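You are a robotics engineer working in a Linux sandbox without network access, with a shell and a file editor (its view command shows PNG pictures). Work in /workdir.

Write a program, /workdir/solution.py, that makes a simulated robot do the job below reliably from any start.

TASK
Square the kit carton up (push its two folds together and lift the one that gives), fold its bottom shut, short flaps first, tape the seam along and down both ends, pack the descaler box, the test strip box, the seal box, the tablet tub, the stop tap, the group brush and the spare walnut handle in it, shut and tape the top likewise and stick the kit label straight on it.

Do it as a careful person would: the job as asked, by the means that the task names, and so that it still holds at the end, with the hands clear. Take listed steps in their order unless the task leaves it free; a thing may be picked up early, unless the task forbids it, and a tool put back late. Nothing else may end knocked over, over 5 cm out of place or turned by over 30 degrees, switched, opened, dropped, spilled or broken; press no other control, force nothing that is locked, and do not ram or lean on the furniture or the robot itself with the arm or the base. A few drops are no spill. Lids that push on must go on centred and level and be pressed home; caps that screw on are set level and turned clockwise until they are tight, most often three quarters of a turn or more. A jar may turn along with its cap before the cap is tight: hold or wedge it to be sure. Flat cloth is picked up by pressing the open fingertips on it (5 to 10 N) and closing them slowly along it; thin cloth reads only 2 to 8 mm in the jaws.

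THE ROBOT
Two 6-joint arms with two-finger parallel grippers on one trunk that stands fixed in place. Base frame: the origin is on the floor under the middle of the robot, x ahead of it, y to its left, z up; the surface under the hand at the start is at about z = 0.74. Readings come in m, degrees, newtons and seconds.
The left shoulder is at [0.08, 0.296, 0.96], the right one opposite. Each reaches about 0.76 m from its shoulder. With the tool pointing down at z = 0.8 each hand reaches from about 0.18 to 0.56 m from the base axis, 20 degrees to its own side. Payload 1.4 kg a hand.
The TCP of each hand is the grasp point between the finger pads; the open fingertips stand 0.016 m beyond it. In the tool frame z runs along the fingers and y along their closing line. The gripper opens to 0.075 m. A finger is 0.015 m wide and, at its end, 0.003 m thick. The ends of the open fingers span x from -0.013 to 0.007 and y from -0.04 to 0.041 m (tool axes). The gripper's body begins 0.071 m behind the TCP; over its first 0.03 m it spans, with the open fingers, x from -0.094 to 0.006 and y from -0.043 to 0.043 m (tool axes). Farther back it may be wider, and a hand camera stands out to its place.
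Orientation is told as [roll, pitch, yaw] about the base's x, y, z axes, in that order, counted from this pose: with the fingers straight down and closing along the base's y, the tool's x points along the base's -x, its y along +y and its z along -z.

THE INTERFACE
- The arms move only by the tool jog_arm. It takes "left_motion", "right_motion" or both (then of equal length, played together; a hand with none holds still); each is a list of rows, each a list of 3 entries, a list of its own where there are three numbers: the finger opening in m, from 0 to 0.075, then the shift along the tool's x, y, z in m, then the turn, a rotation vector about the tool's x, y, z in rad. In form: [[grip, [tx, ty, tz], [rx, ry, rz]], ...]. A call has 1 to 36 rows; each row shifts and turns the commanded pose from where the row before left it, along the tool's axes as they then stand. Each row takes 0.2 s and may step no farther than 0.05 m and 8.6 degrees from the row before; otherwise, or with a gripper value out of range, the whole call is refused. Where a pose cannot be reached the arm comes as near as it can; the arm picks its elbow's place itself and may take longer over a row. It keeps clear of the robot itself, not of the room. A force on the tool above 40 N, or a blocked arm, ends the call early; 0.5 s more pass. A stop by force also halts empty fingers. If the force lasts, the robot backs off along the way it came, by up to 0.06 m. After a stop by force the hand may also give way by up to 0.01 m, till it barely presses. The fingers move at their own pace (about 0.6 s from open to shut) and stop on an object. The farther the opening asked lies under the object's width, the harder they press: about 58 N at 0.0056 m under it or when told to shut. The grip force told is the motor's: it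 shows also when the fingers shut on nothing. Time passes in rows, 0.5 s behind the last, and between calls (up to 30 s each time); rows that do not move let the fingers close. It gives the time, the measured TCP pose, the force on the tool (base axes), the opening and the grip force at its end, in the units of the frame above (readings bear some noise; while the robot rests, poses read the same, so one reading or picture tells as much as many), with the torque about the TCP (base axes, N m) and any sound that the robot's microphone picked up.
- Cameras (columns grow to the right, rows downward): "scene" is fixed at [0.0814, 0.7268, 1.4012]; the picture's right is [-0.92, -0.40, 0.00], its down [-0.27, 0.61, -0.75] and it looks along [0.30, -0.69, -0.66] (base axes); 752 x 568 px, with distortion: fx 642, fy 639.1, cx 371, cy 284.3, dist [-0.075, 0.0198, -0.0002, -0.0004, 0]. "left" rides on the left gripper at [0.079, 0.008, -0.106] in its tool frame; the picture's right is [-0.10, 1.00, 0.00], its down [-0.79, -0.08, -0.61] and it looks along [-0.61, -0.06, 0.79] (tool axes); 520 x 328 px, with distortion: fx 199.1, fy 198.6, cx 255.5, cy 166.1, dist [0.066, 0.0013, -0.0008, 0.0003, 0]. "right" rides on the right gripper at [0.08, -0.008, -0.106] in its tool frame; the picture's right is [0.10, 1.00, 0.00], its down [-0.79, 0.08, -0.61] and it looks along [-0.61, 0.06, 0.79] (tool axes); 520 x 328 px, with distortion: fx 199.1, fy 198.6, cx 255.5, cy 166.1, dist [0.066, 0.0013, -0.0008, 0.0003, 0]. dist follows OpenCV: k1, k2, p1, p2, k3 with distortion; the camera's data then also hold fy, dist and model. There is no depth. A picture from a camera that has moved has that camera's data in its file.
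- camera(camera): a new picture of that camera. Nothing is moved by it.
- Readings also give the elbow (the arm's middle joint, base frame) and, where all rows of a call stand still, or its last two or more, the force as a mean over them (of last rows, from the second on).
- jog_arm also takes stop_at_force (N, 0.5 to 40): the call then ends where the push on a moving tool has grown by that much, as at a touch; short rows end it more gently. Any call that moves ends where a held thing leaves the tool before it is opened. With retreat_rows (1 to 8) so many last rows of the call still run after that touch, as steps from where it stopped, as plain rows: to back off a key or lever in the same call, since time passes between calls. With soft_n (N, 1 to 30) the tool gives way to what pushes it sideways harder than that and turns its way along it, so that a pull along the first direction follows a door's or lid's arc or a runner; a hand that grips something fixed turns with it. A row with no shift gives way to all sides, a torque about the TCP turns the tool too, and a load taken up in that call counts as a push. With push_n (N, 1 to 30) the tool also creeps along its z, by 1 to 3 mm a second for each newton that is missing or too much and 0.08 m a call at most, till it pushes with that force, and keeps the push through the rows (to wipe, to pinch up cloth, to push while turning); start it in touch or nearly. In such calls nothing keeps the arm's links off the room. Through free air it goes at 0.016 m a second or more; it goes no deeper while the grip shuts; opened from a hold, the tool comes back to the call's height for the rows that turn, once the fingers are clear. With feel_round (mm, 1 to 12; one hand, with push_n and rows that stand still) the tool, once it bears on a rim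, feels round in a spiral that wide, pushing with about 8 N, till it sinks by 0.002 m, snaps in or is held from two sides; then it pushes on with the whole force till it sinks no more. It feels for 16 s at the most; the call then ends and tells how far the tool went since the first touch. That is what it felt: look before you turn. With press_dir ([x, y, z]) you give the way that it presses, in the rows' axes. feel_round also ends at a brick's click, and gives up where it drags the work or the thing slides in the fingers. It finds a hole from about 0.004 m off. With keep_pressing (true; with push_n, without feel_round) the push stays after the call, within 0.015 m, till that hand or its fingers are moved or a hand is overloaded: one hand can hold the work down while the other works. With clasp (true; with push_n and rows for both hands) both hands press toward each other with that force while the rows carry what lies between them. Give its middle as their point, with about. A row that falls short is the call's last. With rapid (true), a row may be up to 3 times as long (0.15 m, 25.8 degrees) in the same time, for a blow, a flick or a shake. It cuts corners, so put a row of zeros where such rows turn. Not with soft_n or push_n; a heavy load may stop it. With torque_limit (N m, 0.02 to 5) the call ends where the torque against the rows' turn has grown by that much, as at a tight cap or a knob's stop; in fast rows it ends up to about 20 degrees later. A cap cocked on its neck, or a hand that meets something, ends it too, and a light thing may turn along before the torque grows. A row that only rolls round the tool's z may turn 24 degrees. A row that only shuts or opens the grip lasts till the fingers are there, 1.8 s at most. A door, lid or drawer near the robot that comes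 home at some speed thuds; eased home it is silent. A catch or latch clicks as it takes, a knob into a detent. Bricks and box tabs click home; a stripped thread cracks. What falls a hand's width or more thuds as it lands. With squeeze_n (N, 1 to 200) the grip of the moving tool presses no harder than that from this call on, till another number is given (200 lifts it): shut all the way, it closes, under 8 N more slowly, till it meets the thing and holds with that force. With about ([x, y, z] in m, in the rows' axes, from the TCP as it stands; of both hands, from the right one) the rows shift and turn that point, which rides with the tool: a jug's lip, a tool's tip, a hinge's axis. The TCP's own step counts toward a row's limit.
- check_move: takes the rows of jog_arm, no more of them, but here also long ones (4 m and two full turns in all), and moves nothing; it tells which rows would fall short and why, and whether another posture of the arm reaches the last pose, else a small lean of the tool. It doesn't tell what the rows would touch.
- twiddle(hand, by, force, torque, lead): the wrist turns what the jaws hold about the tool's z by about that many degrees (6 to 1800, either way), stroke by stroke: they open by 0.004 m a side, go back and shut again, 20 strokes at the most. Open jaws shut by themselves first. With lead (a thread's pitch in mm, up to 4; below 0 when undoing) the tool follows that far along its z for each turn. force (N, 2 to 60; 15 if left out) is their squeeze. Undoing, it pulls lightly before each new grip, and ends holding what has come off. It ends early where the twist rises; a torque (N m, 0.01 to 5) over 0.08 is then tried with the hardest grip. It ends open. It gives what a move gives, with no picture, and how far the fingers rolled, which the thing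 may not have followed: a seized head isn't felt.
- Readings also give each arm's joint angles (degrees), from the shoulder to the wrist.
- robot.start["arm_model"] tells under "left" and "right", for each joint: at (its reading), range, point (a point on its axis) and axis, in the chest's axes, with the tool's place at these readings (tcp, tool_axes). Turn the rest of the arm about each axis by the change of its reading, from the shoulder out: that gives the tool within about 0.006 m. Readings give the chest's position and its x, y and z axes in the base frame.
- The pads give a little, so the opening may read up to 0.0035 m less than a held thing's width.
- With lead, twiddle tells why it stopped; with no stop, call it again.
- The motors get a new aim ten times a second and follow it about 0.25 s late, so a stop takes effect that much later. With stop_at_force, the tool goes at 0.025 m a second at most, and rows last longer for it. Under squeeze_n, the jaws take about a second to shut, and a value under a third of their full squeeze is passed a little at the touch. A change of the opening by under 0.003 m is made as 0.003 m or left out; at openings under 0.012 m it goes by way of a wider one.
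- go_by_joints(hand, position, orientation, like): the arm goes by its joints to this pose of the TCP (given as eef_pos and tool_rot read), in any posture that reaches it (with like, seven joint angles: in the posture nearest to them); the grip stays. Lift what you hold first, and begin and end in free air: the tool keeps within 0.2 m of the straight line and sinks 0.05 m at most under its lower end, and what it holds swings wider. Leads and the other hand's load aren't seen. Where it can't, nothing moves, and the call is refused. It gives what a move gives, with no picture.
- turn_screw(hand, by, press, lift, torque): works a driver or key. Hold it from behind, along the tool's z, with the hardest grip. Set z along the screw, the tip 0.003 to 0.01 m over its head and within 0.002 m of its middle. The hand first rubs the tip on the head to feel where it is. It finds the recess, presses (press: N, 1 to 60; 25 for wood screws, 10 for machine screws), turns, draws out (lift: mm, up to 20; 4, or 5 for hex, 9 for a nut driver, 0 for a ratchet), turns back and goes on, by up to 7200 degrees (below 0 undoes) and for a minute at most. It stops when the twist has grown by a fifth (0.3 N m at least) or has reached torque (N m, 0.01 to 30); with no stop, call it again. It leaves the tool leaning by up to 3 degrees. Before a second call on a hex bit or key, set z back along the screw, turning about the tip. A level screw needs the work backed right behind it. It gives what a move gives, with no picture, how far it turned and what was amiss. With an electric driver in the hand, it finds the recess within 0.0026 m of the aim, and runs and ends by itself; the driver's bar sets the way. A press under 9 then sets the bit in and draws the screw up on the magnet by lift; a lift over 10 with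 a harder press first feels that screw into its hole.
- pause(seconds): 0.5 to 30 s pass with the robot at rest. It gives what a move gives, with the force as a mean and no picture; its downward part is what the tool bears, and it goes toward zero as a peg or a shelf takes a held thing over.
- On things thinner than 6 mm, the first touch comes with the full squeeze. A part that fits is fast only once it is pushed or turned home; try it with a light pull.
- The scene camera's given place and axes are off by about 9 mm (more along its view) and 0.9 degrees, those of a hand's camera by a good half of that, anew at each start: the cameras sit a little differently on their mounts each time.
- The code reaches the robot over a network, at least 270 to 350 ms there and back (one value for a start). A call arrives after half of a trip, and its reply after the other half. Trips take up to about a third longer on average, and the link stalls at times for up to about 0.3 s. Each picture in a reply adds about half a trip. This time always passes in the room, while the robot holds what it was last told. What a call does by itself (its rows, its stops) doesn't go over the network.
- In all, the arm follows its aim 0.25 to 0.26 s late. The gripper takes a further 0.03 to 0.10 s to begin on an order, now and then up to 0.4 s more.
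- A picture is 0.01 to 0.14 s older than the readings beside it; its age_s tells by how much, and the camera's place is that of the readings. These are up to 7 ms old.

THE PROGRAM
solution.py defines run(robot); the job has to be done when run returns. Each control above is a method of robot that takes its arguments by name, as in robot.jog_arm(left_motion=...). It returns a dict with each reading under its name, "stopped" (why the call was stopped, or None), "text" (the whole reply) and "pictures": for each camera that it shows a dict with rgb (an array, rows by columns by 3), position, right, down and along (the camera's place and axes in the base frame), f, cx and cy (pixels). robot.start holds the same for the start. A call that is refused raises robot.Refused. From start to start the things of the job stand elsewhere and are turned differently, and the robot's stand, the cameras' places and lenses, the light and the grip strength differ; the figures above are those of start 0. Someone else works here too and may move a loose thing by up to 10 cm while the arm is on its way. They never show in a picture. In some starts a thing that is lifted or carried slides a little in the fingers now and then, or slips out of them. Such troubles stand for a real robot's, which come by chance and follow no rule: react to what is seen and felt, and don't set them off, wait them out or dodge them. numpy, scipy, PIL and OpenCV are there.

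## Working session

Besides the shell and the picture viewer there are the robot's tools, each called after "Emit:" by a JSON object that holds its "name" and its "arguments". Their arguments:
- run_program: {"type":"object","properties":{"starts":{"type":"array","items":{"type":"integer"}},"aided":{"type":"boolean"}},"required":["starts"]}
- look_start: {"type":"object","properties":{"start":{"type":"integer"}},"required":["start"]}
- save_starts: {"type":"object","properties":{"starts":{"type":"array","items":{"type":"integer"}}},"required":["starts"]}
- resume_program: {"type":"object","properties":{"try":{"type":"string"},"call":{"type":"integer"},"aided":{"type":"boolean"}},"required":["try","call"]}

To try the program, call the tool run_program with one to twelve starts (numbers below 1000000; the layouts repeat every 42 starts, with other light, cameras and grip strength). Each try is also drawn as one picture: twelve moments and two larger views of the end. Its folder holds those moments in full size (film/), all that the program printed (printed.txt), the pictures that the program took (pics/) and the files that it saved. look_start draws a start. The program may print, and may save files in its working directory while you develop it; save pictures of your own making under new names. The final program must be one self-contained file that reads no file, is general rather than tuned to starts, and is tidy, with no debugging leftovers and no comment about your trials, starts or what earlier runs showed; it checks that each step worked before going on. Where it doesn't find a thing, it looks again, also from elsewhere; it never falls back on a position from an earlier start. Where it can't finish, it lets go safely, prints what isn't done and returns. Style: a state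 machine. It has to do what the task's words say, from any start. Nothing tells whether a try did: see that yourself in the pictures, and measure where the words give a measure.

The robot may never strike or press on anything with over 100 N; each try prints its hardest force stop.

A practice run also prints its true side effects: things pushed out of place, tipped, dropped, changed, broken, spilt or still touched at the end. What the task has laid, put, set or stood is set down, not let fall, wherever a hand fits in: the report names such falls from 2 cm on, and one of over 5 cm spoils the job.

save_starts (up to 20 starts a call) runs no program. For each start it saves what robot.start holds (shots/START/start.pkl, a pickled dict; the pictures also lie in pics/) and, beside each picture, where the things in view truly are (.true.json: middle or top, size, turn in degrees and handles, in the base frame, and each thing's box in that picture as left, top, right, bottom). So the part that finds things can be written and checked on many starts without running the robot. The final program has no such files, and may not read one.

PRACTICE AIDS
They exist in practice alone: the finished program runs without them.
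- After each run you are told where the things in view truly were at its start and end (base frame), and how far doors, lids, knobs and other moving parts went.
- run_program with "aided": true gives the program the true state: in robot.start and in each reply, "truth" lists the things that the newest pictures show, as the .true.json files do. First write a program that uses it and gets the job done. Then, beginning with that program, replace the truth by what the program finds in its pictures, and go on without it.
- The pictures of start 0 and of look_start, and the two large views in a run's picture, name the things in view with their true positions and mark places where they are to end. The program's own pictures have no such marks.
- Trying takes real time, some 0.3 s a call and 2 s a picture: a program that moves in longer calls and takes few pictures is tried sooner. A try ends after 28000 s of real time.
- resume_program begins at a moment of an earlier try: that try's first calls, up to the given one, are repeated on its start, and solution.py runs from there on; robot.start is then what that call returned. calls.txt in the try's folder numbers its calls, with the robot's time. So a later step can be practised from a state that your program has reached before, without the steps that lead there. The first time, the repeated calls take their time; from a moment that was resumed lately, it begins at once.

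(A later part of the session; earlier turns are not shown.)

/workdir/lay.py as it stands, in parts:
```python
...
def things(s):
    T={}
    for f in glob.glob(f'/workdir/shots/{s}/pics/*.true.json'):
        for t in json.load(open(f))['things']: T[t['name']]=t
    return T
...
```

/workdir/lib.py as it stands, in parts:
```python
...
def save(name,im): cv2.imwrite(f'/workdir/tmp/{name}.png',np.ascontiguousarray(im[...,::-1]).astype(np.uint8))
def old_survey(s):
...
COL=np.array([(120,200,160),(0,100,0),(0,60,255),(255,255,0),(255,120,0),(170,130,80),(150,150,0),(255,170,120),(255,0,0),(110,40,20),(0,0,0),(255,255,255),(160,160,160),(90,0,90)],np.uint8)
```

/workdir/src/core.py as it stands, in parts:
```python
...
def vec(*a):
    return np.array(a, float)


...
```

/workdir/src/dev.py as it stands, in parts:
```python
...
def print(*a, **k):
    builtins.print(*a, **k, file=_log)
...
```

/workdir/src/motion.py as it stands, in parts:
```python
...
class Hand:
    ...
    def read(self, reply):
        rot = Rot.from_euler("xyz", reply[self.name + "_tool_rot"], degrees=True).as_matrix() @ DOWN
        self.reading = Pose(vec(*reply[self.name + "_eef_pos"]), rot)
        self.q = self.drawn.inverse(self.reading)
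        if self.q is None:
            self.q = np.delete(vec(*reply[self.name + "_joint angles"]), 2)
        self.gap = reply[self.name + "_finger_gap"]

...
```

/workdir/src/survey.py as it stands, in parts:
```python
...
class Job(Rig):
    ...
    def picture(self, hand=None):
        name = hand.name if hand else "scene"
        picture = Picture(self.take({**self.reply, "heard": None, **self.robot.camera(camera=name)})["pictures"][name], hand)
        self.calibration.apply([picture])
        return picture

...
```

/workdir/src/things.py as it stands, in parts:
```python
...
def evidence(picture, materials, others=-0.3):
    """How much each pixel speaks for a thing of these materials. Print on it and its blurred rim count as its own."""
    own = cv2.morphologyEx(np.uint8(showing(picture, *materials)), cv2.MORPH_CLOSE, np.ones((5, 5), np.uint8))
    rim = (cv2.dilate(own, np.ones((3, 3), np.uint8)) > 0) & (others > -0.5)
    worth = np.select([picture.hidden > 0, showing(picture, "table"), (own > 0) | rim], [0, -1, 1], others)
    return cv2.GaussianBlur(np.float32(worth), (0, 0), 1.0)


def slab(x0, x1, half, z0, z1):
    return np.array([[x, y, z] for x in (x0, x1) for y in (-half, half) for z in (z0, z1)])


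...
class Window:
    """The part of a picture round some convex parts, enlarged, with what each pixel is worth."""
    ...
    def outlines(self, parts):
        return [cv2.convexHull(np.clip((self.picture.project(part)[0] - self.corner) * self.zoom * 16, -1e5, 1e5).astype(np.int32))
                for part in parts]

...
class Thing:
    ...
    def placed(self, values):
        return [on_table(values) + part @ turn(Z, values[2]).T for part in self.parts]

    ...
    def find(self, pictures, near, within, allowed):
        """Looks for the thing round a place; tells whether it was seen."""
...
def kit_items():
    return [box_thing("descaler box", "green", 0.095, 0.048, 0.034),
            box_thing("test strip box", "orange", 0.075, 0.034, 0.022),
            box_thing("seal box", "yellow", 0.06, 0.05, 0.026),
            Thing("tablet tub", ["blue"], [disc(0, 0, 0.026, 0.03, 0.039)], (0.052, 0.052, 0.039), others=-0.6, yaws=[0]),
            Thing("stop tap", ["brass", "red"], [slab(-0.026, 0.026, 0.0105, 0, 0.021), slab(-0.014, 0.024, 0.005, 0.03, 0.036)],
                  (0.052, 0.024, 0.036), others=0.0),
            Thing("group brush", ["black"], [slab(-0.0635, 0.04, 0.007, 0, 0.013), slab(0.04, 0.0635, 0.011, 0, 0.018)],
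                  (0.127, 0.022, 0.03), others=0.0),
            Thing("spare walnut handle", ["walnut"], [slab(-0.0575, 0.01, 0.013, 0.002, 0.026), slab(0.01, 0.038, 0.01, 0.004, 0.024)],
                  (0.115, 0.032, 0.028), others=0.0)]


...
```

```bash
cd /workdir; python3 - <<'E'
s=open('src/things.py').read()
s=s.replace("""slab(0.04, 0.0635, 0.011, 0, 0.018)],
                  (0.127, 0.022, 0.03), others=0.0)""","""slab(0.04, 0.0635, 0.01, 0, 0.027)],
                  (0.127, 0.022, 0.03), others=0.6)""").replace("""slab(0.01, 0.038, 0.01, 0.004, 0.024)],
                  (0.115, 0.032, 0.028), others=0.0)""","""slab(0.01, 0.042, 0.009, 0.005, 0.023),
                                                      slab(0.042, 0.0575, 0.004, 0.01, 0.018)], (0.115, 0.032, 0.028), others=0.6)""")
s=s.replace("slab(-0.014, 0.024, 0.005, 0.03, 0.036)","slab(-0.019, 0.019, 0.005, 0.03, 0.036)").replace("(0.052, 0.024, 0.036), others=0.0","(0.052, 0.024, 0.036), others=0.0, yaws=range(0, 180, 15)")
open('src/things.py','w').write(s)
E
cat > tmp/ov.py <<'E'
exec(open('lib.py').read())
rows=[]
for s,k in ((6,0),(14,0),(6,5),(14,5),(6,6)):
    P,T=old_survey(s);t=kit_items()[k];g=T[t.name];t.find(P,vec(*g['centre']),0.03,lambda p:p[...,0]>0);parts=t.placed([*t.at[:2],t.yaw]);print(t.agreement,t.yaw,g['yaw'])
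    W=[Window(p,parts,lambda p:evidence(p,t.materials,t.others)) for p in P];W=sorted((w for w in W if w.worth is not None),key=lambda w:-w.seen*w.share/w.zoom**2)[:4];r=[]
    for w in W:
        for src in (w.picture.rgb,COL[w.picture.labels]):
            im=cv2.warpAffine(src,w.zoom*np.c_[np.eye(2),-w.corner],w.shown.shape[::-1]);cv2.polylines(im,w.outlines(parts),True,(255,0,255),1,8,4);r.append(cv2.resize(im,(180,180)))
    rows.append(np.hstack(r))
save('a',np.vstack(rows))
E
python3 tmp/ov.py
```

```text
0.454906147696101 161.68421052631572 -19.0
0.5174879995660159 66.57894736842104 66.0
0.4376304169421936 168.93700787401576 168.0Traceback (most recent call last):
  File "/workdir/tmp/ov.py", line 4, in <module>
    P,T=old_survey(s);t=kit_items()[k];g=T[t.name];t.find(P,vec(*g['centre']),0.03,lambda p:p[...,0]>0);parts=t.placed([*t.at[:2],t.yaw]);print(t.agreement,t.yaw,g['yaw'])
                                                                                                                         ~~~~^^^^
TypeError: 'NoneType' object is not subscriptable
```

View /workdir/tmp/a.png

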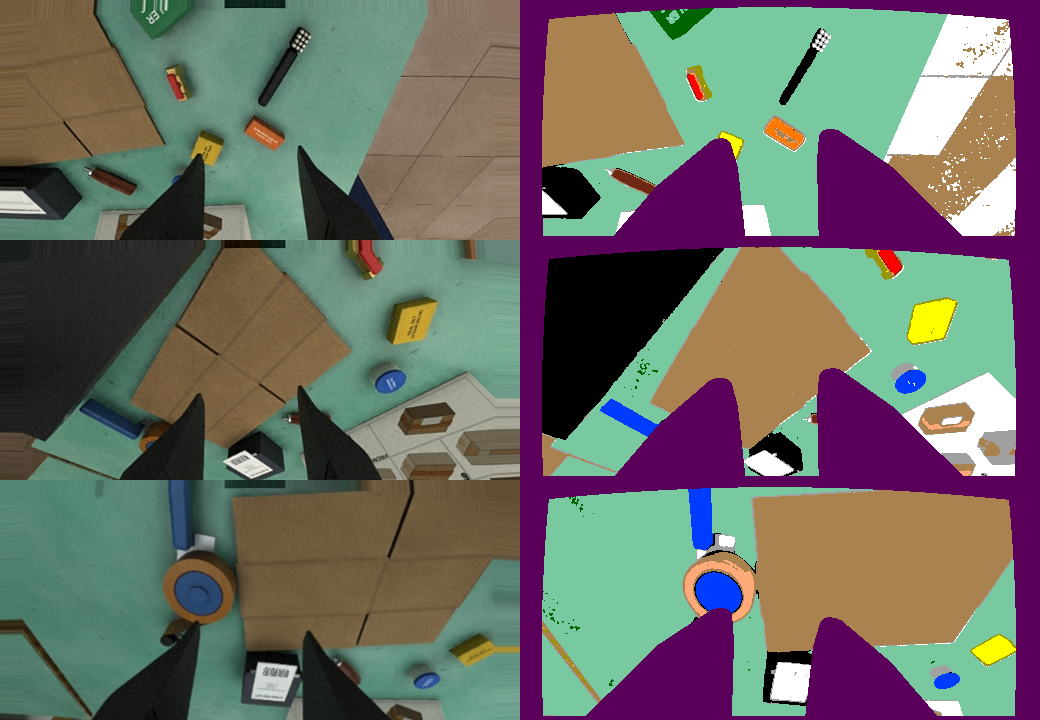

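```bash
cd /workdir; sed -i "s/^rows=\[\]/exec(open('src\/things.py').read().replace('agreement < 0.4','agreement < 0'));rows=[]/" tmp/ov.py; python3 tmp/ov.py
```

```text
0.454906147696101 161.68421052631572 -19.0
0.5174879995660159 66.57894736842104 66.0
0.4376304169421936 168.93700787401576 168.0
0.38771987523465246 -170.90551181102364 -170.0
0.5996254710362348 -13.913043478260875 -17.0
```

View /workdir/tmp/a.png

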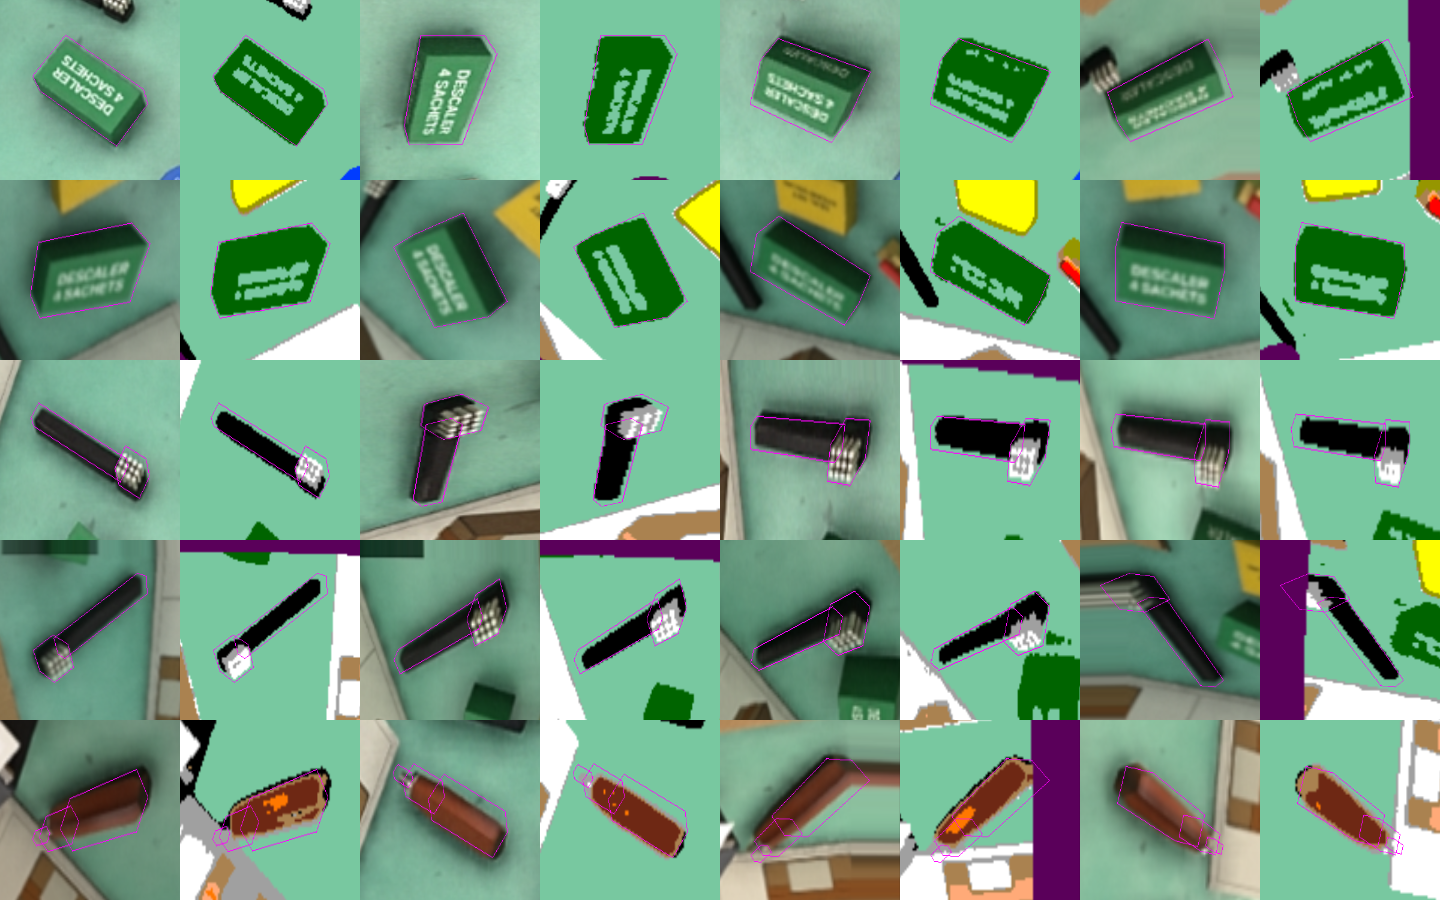

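```bash
cd /workdir && ls && ls src exp && wc -l src/*.py
```

```text
__pycache__
camlib.py
crop.py
dry.py
exp
kin.py
l.sh
lay.py
lib.py
mk.sh
old
pics
recs.py
runs
shots
solution.py
src
start0
tmp
tools_montage.py
v.sh
exp:
e1.py
e10.py
e11.py
e12.py
e13.py
e14.py
e15.py
e16.py
e17.py
e18.py
e19.py
e2.py
e20.py
e21.py
e22.py
e23.py
e24.py
e25.py
e26.py
e27.py
e28.py
e29.py
e3.py
e30.py
e31.py
e32.py
e33.py
e34.py
e35.py
e36.py
e37.py
e38.py
e39.py
e4.py
e40.py
e41.py
e42.py
e5.py
e6.py
e7.py
e8.py
e9.py
f1.py
st1.py
st2.py
st3.py
st4.py
st5.py
st6.py

src:
ORDER
camera.py
core.py
dev.py
devtail.py
motion.py
plan.py
survey.py
things.py
  151 src/camera.py
  236 src/core.py
   42 src/dev.py
    6 src/devtail.py
  170 src/motion.py
   95 src/plan.py
   52 src/survey.py
  212 src/things.py
  964 total
```

```bash
cd /workdir && cat src/core.py src/plan.py
```

```text
import re
from dataclasses import dataclass, replace

import cv2
import numpy as np
from scipy import sparse
from scipy.optimize import least_squares
from scipy.spatial.transform import Rotation as Rot

# ---------------------------------------------------------------- geometry

X, Y, Z = np.eye(3)
DOWN = np.diag([-1.0, 1.0, -1.0])
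HANDS = ("left", "right")
SIDE = {"left": 1.0, "right": -1.0}
OTHER = {"left": "right", "right": "left"}
TABLE = 0.74
FINGERTIP = 0.016
OPEN = 0.075


class Trouble(Exception):
    """A step did not work."""


def vec(*a):
    return np.array(a, float)


def norm(v, **options):
    return np.linalg.norm(v, axis=-1, **options)


def unit(v):
    return np.asarray(v, float) / norm(v, keepdims=True)


def sin(degrees):
    return np.sin(np.radians(degrees))


def cos(degrees):
    return np.cos(np.radians(degrees))


def turn(axis, degrees):
    return Rot.from_rotvec(unit(axis) * np.radians(degrees)).as_matrix()


def rotvec(R):
    return Rot.from_matrix(R).as_rotvec()


def angle_between(Ra, Rb):
    return np.degrees(norm(rotvec(Ra.T @ Rb)))


def wrap(degrees, period=360.0):
    return (degrees + period / 2) % period - period / 2


def heading(degrees):
    return vec(cos(degrees), sin(degrees), 0)


def bearing(v):
    return np.degrees(np.arctan2(v[1], v[0]))


def on_table(p, height=0.0):
    return vec(p[0], p[1], TABLE + height)


def tool_axes(z, x):
    """Tool frame with the fingers along z and its x as near to the given x as can be."""
    z = unit(z)
    x = unit(x - np.dot(x, z) * z)
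    return np.column_stack([x, np.cross(z, x), z])


@dataclass(frozen=True, eq=False)
class Pose:
    """A place and axes for the TCP, with the finger opening (None: as it is) and the wrench that the
    hand is to exert there (force, and torque about the TCP)."""
    p: np.ndarray
    R: np.ndarray
    grip: float = None
    wrench: np.ndarray = 0.0

    def __add__(self, shift):
        return replace(self, p=self.p + shift)

    def ahead(self, distance):
        return self + distance * self.R[:, 2]

    def opened(self, gap):
        return replace(self, grip=gap)

    def pushing(self, force, at=None):
        at = self.tip if at is None else at
        return replace(self, wrench=self.wrench + np.r_[force, np.cross(at - self.p, force)])

    def slack(self):
        return Pose(self.p, self.R)

    @property
    def tip(self):
        return self.p + FINGERTIP * self.R[:, 2]


def tip_at(tip, R):
    return Pose(tip - FINGERTIP * R[:, 2], R)


def line(a, b, step=0.03, turn_step=7.0, count=None):
    """Poses from a (left out) to b on a straight line."""
    rv = rotvec(a.R.T @ b.R)
    n = count or int(np.ceil(max(norm(b.p - a.p) / step, np.degrees(norm(rv)) / turn_step, 1)))
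    return [Pose(a.p + k * (b.p - a.p), a.R @ Rot.from_rotvec(k * rv).as_matrix(), b.grip,
                 a.wrench + k * (b.wrench - a.wrench)) for k in np.arange(1, n + 1) / n]


# ---------------------------------------------------------------- arm kinematics

UPPER, FORE, FORE_BEND, LINK = 0.264, np.hypot(0.245, 0.06), np.arctan2(0.06, 0.245), 0.0743
WRIST_TO_TCP = vec(0.044, 0, 0.166)
LOW, HIGH = vec(-148, -88, 24, -88, 2, -118), vec(173, 118, 175, 88, 178, 118)
STIFFNESS = np.radians(vec(80, 80, 80, 10, 10, 10))     # of the motors, N m per degree
GIVE = vec(0, 0.055, 0.02, 0.35, 1.05, 0.8)             # behind the motors, degrees per N m
FRICTION = vec(0.11, 0.31, 0.25, 0.35, 0.25, 0.2)       # degrees that a joint stays behind


class Arm:
    """Kinematics of an arm as drawn. Joint angles are in degrees, one set or rows of them."""

    def __init__(self, hand):
        self.side = SIDE[hand]
        self.base = vec(0.06, 0.3 * self.side, 0.96)

    def chain(self, q):
        """The TCP's place and axes, and a point on each joint's axis with that axis."""
        s = self.side
        a = np.radians(q).T[..., None]
        out = np.cos(a[0]) * X - s * np.sin(a[0]) * Y
        normal = s * np.sin(a[0]) * X + np.cos(a[0]) * Y
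        way = lambda t: np.sin(t) * out + np.cos(t) * Z
        shoulder = self.base + 0.02 * out
        elbow = shoulder + UPPER * way(a[1])
        knuckle = elbow + FORE * way(a[1] + a[2] - FORE_BEND)
        pitch = a[1] + a[2] + a[3]
        link, x0 = way(pitch), way(pitch + np.pi / 2)
        wrist = knuckle + LINK * link
        swing = s * (a[4] - np.pi / 2)
        z = np.cos(swing) * link + np.sin(swing) * normal
        y0 = np.cos(swing) * normal - np.sin(swing) * link
        x = np.cos(a[5]) * x0 - s * np.sin(a[5]) * y0
        y = np.cos(a[5]) * y0 + s * np.sin(a[5]) * x0
        R = np.stack([x, y, z], -1)
        points = np.stack([self.base + 0 * out, shoulder, elbow, knuckle, wrist, wrist], -2)
        axes = np.stack([0 * out - s * Z, normal, normal, normal, -s * x0, -s * z], -2)
        return wrist + R @ WRIST_TO_TCP, R, points, axes

    def forward(self, q):
        return Pose(*self.chain(q)[:2])

    def inverse(self, pose):
        """Joint angles for a pose, limits not heeded; None beyond the arm's length."""
        s, R = self.side, pose.R
        w = pose.p - R @ WRIST_TO_TCP - self.base
        out = heading(bearing(w))
        z = R[:, 2]
        swing = np.arcsin(np.clip(z[1] * out[0] - z[0] * out[1], -1, 1))
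        pitch = np.arctan2(z @ out, z[2]) % (2 * np.pi)
        r = w @ out - 0.02 - LINK * np.sin(pitch)
        h = w[2] - LINK * np.cos(pitch)
        c = (r * r + h * h - UPPER ** 2 - FORE ** 2) / (2 * UPPER * FORE)
        if abs(c) > 1:
            return None
        bend = np.arccos(c)
        lift = np.arctan2(r, h) - np.arctan2(FORE * np.sin(bend), UPPER + FORE * np.cos(bend))
        elbow = bend + FORE_BEND
        x0 = np.cos(pitch) * out - np.sin(pitch) * Z
        roll = np.arctan2(s * (R[:, 1] @ x0), R[:, 0] @ x0)
        return vec(-s * bearing(w), np.degrees(lift), np.degrees(elbow), wrap(np.degrees(pitch - lift - elbow)),
                   90 + s * np.degrees(swing), np.degrees(roll))

    def jacobian(self, q):
        """Shift of the TCP and turn of the tool per radian, a row for each joint."""
        p, _, points, axes = self.chain(q)
        return np.hstack([np.cross(axes, p - points), axes])

    def weight(self, q):
        """The torque of the arm's own weight on each joint."""
        p, R, points, axes = Arm.chain(self, q)
        middles = np.stack([points[..., 1:3, :].mean(-2), points[..., 2:4, :].mean(-2), points[..., 3, :],
                            points[..., 4, :], p + R @ vec(-0.035, 0, -0.11)], -2)
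        borne = np.triu(np.ones((6, 6)))[:, 1:] * vec(11.8, 8.3, 4.4, 3.4, 8.8)
        levers = borne @ middles - borne.sum(1)[:, None] * points
        return axes[..., 1] * levers[..., 0] - axes[..., 0] * levers[..., 1]


class TrueArm(Arm):
    """The arm as it really moves for given motor angles: its joints are offset and sag, its foot is shifted."""

    def __init__(self, hand, offset=0.0, shift=0.0):
        super().__init__(hand)
        self.base = self.base + shift
        self.offset = offset

    def chain(self, q):
        return super().chain(q + self.offset + GIVE * self.weight(q))

    def inverse(self, pose):
        q = super().inverse(pose)
        return None if q is None else q - self.offset - GIVE * self.weight(q - self.offset)

    def reach(self, pose):
        """Degrees left to the nearest joint limit or to the stretched arm; below 0 when out of reach."""
        q = self.inverse(pose)
        return -50.0 if q is None else min((q - LOW).min(), (HIGH - q).min())

    def solve(self, pose):
        """Motor angles for the pose or for the nearest one allowed; the place counts more than the turn."""
        q, inward = self.inverse(pose), pose
        if q is not None and (q > LOW + 1).all() and (q < HIGH - 1).all():
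            return q
        while q is None:
            inward = inward + 0.02 * unit(self.base - inward.p + pose.R @ WRIST_TO_TCP)
            q = self.inverse(inward)

        def miss(q):
            got = self.forward(q)
            return np.r_[(got.p - pose.p) * 10, rotvec(got.R @ pose.R.T)]
        return least_squares(miss, np.clip(q, LOW + 1.01, HIGH - 1.01), bounds=(LOW + 1, HIGH - 1), xtol=1e-5).x


# ---------------------------------------------------------------- ways through free air

FINGER_BALLS = np.array([[-0.003, 0.002, 0.009, 0.008], [-0.008, 0.005, -0.008, 0.013], [-0.018, 0.007, -0.03, 0.02],
                         [-0.02, 0.004, -0.055, 0.024], [-0.055, 0.004, -0.058, 0.024]])
HAND_BALLS = np.array([[-0.044 + x, y, -0.087, 0.03] for x in (-0.027, 0.027) for y in (-0.02, 0.02)]
                      + [[-0.044, 0, -0.125, 0.038], [0.085, 0, -0.112, 0.024], [0.045, 0, -0.122, 0.014],
                         [0.012, 0, -0.132, 0.016]])
LINK_RADII = vec(0.045, 0.045, 0.045, 0.055, 0.055, 0.05, 0.045, 0.045, 0.042, 0.042)
NO_BALLS = np.zeros((0, 4))
JOINT_LEVERS = np.radians(vec(0.4, 0.4, 0.35, 0.25, 0.2, 0.12))


def hand_balls(gap, held=NO_BALLS):
    """The hand and what it holds as balls (x, y, z, radius) in the tool's axes."""
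    finger = FINGER_BALLS + [0, gap / 2, 0, 0]
    return np.vstack([finger, finger * [1, -1, 1, 1], HAND_BALLS, held])


def arm_balls(arm, q, tool):
    """Middles (one set for each row of joint angles) and radii of the balls that cover an arm."""
    p, R, points, axes = arm.chain(np.atleast_2d(q))
    shoulder, elbow, knuckle, wrist = points[:, 1:5].transpose(1, 0, 2)
    links = [shoulder + k * (elbow - shoulder) for k in (0.3, 0.53, 0.77, 1)]
    links += [elbow + k * (knuckle - elbow) for k in (0.25, 0.5, 0.75, 1)]
    links += [wrist, wrist + 0.05 * arm.side * axes[:, 4]]
    middles = np.concatenate([np.stack(links, 1), p[:, None] + tool[:, :3] @ R.transpose(0, 2, 1)], 1)
    return middles, np.r_[LINK_RADII, tool[:, 3]]


def block(middle, yaw, size):
    """An upright obstacle that stands on the table, as its foot's middle, its axes and half its extent."""
    return on_table(middle), turn(Z, yaw), vec(size[0] / 2, size[1] / 2, size[2])


STAND = [(vec(0, 0, 0.7), np.eye(3), vec(0.16, 0.45, 0.19)), (vec(0, 0, 1.0), np.eye(3), vec(0.035, 0.035, 0.6))]


def distance_to(points, obstacle):
    middle, axes, half = obstacle
    d = np.abs((points - middle) @ axes) - half
    return norm(np.maximum(d, 0)) + np.minimum(d.max(-1), 0)


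def clearance(middles, radii, blocks, balls=None):
    """For each set of balls, the least distance to the table, the blocks and the other arm's balls."""
    least = middles[..., 2] - TABLE
    for obstacle in blocks:
        least = np.minimum(least, distance_to(middles, obstacle))
    if balls is not None:
        others, sizes = balls
        squares = (middles ** 2).sum(-1)[..., None] + (others ** 2).sum(-1) - 2 * middles @ others.T
        least = np.minimum(least, (np.sqrt(np.maximum(squares, 0)) - sizes).min(-1))
    return (least - radii).min(-1)


def joint_distance(qa, qb):
    return norm((qb - qa) * JOINT_LEVERS)


def find_way(qa, qb, room, margin=0.025):
    """Corners of a way in joint space on which room(q) keeps the margin (less near ends that do not have it)."""
    ends = room(np.array([qa, qb]))

    def shortfall(corners):
        q = np.vstack([np.linspace(a, b, int(joint_distance(a, b) / 0.015) + 2) for a, b in zip(corners, corners[1:])])
        asked = np.minimum(margin, np.minimum(ends[0] - 0.003 + 0.1 * joint_distance(q, qa),
                                              ends[1] - 0.003 + 0.1 * joint_distance(q, qb)))
        return np.maximum(asked - room(q), 0).sum()

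    def cost(via):
        corners = [qa, *via, qb]
        return 200 * shortfall(corners) + sum(joint_distance(a, b) for a, b in zip(corners, corners[1:]))

    if shortfall([qa, qb]) == 0:
        return [qa, qb]
    chance = np.random.default_rng(0)
    allowed = lambda q: np.clip(q, LOW + 4, HIGH - 4)
    best = None
    for count, spread in ((1, 20), (2, 20), (2, 35), (3, 30), (3, 45), (4, 45)):
        straight = np.linspace(qa, qb, count + 2)[1:-1]
        via = min((allowed(straight + chance.normal(0, spread, 6) + chance.normal(0, spread / 2, (count, 6)))
                   for _ in range(50)), key=cost)
        least = cost(via)
        for size in np.geomspace(15, 3, 130):
            other = allowed(via + chance.normal(0, size, via.shape) * (chance.random(via.shape) < 0.4))
            price = cost(other)
            if price < least:
                least, via = price, other
        if best is None or least < best[0]:
            best = least, [qa, *via, qb]
        if shortfall(best[1]) < 0.003:
            break
    return best[1] if shortfall(best[1]) < 0.04 else None
```

```bash
cd /workdir && cat src/motion.py
```

```text
# ---------------------------------------------------------------- moving the arms

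class Hand:
    """What is known of one hand: where it is meant to be and what it was last told."""

    def __init__(self, name, start):
        self.name = name
        self.drawn, self.arm = Arm(name), TrueArm(name)
        self.held, self.load = NO_BALLS, (0.0, np.zeros(3))
        self.grip = min(OPEN, float(start[name + "_finger_gap"]))
        self.read(start)
        self.restart()

    def read(self, reply):
        rot = Rot.from_euler("xyz", reply[self.name + "_tool_rot"], degrees=True).as_matrix() @ DOWN
        self.reading = Pose(vec(*reply[self.name + "_eef_pos"]), rot)
        self.q = self.drawn.inverse(self.reading)
        if self.q is None:
            self.q = np.delete(vec(*reply[self.name + "_joint angles"]), 2)
        self.gap = reply[self.name + "_finger_gap"]

    def restart(self):
        """Takes up from where the hand has come to rest."""
        self.command, self.wanted = self.reading, self.q
        self.bias, self.drift, self.torque = np.zeros((3, 6))
        self.aim = self.pose

    @property
    def pose(self):
        return self.arm.forward(self.q - GIVE * self.torque)

    def ask(self, pose):
        """The command that makes the soft joints come to rest at this pose, with its wrench and their friction."""
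        q = self.arm.solve(pose)
        weight, middle = self.load
        self.torque = self.arm.jacobian(q) @ pose.pushing(weight * Z, pose.p + pose.R @ middle).wrench
        q = q + GIVE * self.torque
        self.drift = np.clip(self.drift + (q - self.wanted) / 0.3, -1, 1)
        self.aim, self.wanted = replace(pose, grip=None), q
        q = q + self.torque / STIFFNESS + FRICTION * self.drift + self.bias
        return self.drawn.forward(np.clip(q, LOW + 0.5, HIGH - 0.5)).opened(pose.grip)

    def rows(self, commands):
        rows = []
        for to in commands:
            p, R = self.command.p, self.command.R
            self.grip = self.grip if to.grip is None else float(to.grip)
            rows.append([self.grip, (R.T @ (to.p - p)).tolist(), rotvec(R.T @ to.R).tolist()])
            self.command = to
        return rows

    def correct(self, gain, most):
        """Asks the joints for more where they have fallen behind, up to a force of about `most`."""
        bias = self.bias + gain * (self.wanted - self.q)
        levers = norm(self.arm.jacobian(self.q)[:, :3]) + 0.03
        self.bias = bias / max(1.0, (np.abs(bias) * STIFFNESS / levers).max() / most)

    def balls(self, q=None):
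        return arm_balls(self.arm, self.q if q is None else q, hand_balls(max(self.grip, self.gap), self.held))


class Rig:
    """The two arms, moved along paths of true poses."""

    def __init__(self, robot):
        self.robot = robot
        self.reply = robot.start
        self.hands = {name: Hand(name, robot.start) for name in HANDS}
        self.left, self.right = self.hands.values()
        self.blocks = {}
        self.heard = ""

    def take(self, reply):
        self.reply = reply
        self.heard += " " + str(reply.get("heard") or "")
        for hand in self.hands.values():
            hand.read(reply)
        return reply

    def other(self, hand):
        return self.hands[OTHER[hand.name]]

    def send(self, commands, carrying, options):
        """Sends the commands of one or both hands in as many rows and calls as they take.
        Unless something is carried, a thing that leaves the fingers does not end the move."""
        while len(next(iter(commands.values()))):
            steps = {hand: [] for hand in commands}
            for together in zip(*commands.values()):
                legs = [(steps[hand][-1] if steps[hand] else hand.command, to) for hand, to in zip(commands, together)]
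                count = max(len(line(*leg, 0.049, 8.5)) for leg in legs)
                for hand, leg in zip(commands, legs):
                    steps[hand] += line(*leg, count=count)
            motion = {hand.name + "_motion": hand.rows(steps[hand][:36]) for hand in commands}
            reply = self.take(self.robot.jog_arm(**motion, **options))
            stopped, done = reply["stopped"], 36
            if stopped and (carrying or "left the tool" not in stopped):
                for hand in commands:
                    hand.restart()
                raise Trouble(f"the move was stopped: {stopped}")
            if stopped:
                done = int(re.search(r"row (\d+)", stopped).group(1))
            for hand in commands:
                if stopped or f"{hand.name} hand out of reach" in reply["text"]:
                    hand.command = hand.reading
            commands = {hand: steps[hand][done:] for hand in commands}

    def play(self, paths, carrying=False, **options):
        """Runs a path for one or both hands; the shorter one waits at its end."""
        n = max(map(len, paths.values()))
        self.send({hand: [hand.ask(pose) for pose in list(path) + [path[-1]] * (n - len(path))]
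                   for hand, path in paths.items()}, carrying, options)

    def move(self, hand, *poses, step=0.03, turn_step=7.0, **options):
        """Straight lines through these poses."""
        corners = (hand.aim,) + poses
        self.play({hand: sum((line(a, b, step, turn_step) for a, b in zip(corners, poses)), [])}, **options)

    def both(self, poses, count=None, **options):
        """A straight line for each hand, at the same time."""
        count = count or max(len(line(hand.aim, pose)) for hand, pose in poses.items())
        self.play({hand: line(hand.aim, pose, count=count) for hand, pose in poses.items()}, **options)

    def track(self, paths, chunk=2, most=12.0, **options):
        """Follows the paths in short calls, and after each makes up for what has held the hands back."""
        for k in range(0, max(map(len, paths.values())), chunk):
            self.play({hand: path[k:k + chunk] or path[-1:] for hand, path in paths.items()}, **options)
            for hand in paths:
                hand.correct(0.7, most)

    def settle(self, *hands, within=0.0015, **options):
        """Brings hands that hang free closer to their aim."""
        for _ in range(3):
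            off = [hand for hand in hands if norm(hand.pose.p - hand.aim.p) > within and hand.arm.reach(hand.aim) > 1]
            if not off:
                return
            for hand in off:
                hand.correct(0.8, 4.0)
            self.play({hand: [hand.aim] for hand in off}, **options)

    def set_grip(self, hand, gap, **options):
        self.play({hand: [hand.aim.opened(gap)]}, **options)

    def room(self, hand, q, without=()):
        """The free room round an arm at these joint angles."""
        middles, radii = self.other(hand).balls()
        blocks = [obstacle for name, obstacle in self.blocks.items() if name not in without]
        return clearance(*hand.balls(q), STAND + blocks, (middles[0], radii))

    def swing(self, hand, pose, **options):
        """Takes a hand to this pose through free air."""
        qa, qb = hand.arm.solve(hand.aim), hand.arm.solve(pose)
        corners = find_way(qa, qb, lambda q: self.room(hand, q))
        if corners is None:
            raise Trouble(f"no free way for the {hand.name} arm")
        path = []
        for a, b in zip(corners, corners[1:]):
            for n in range(1, 200):
                p, R = hand.arm.chain(np.linspace(a, b, n + 1))[:2]
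                turns = np.degrees(norm(rotvec(R[1:] @ R[:-1].transpose(0, 2, 1))))
                if norm(np.diff(p, axis=0)).max() < 0.04 and turns.max() < 8:
                    break
            path += [Pose(*at) for at in zip(p[1:], R[1:])]
            path.append(path[-1])
        hand.bias = np.zeros(6)
        self.play({hand: path[:-2] + [pose]}, **options)

    def pause(self, seconds):
        self.take(self.robot.pause(seconds=seconds))
```

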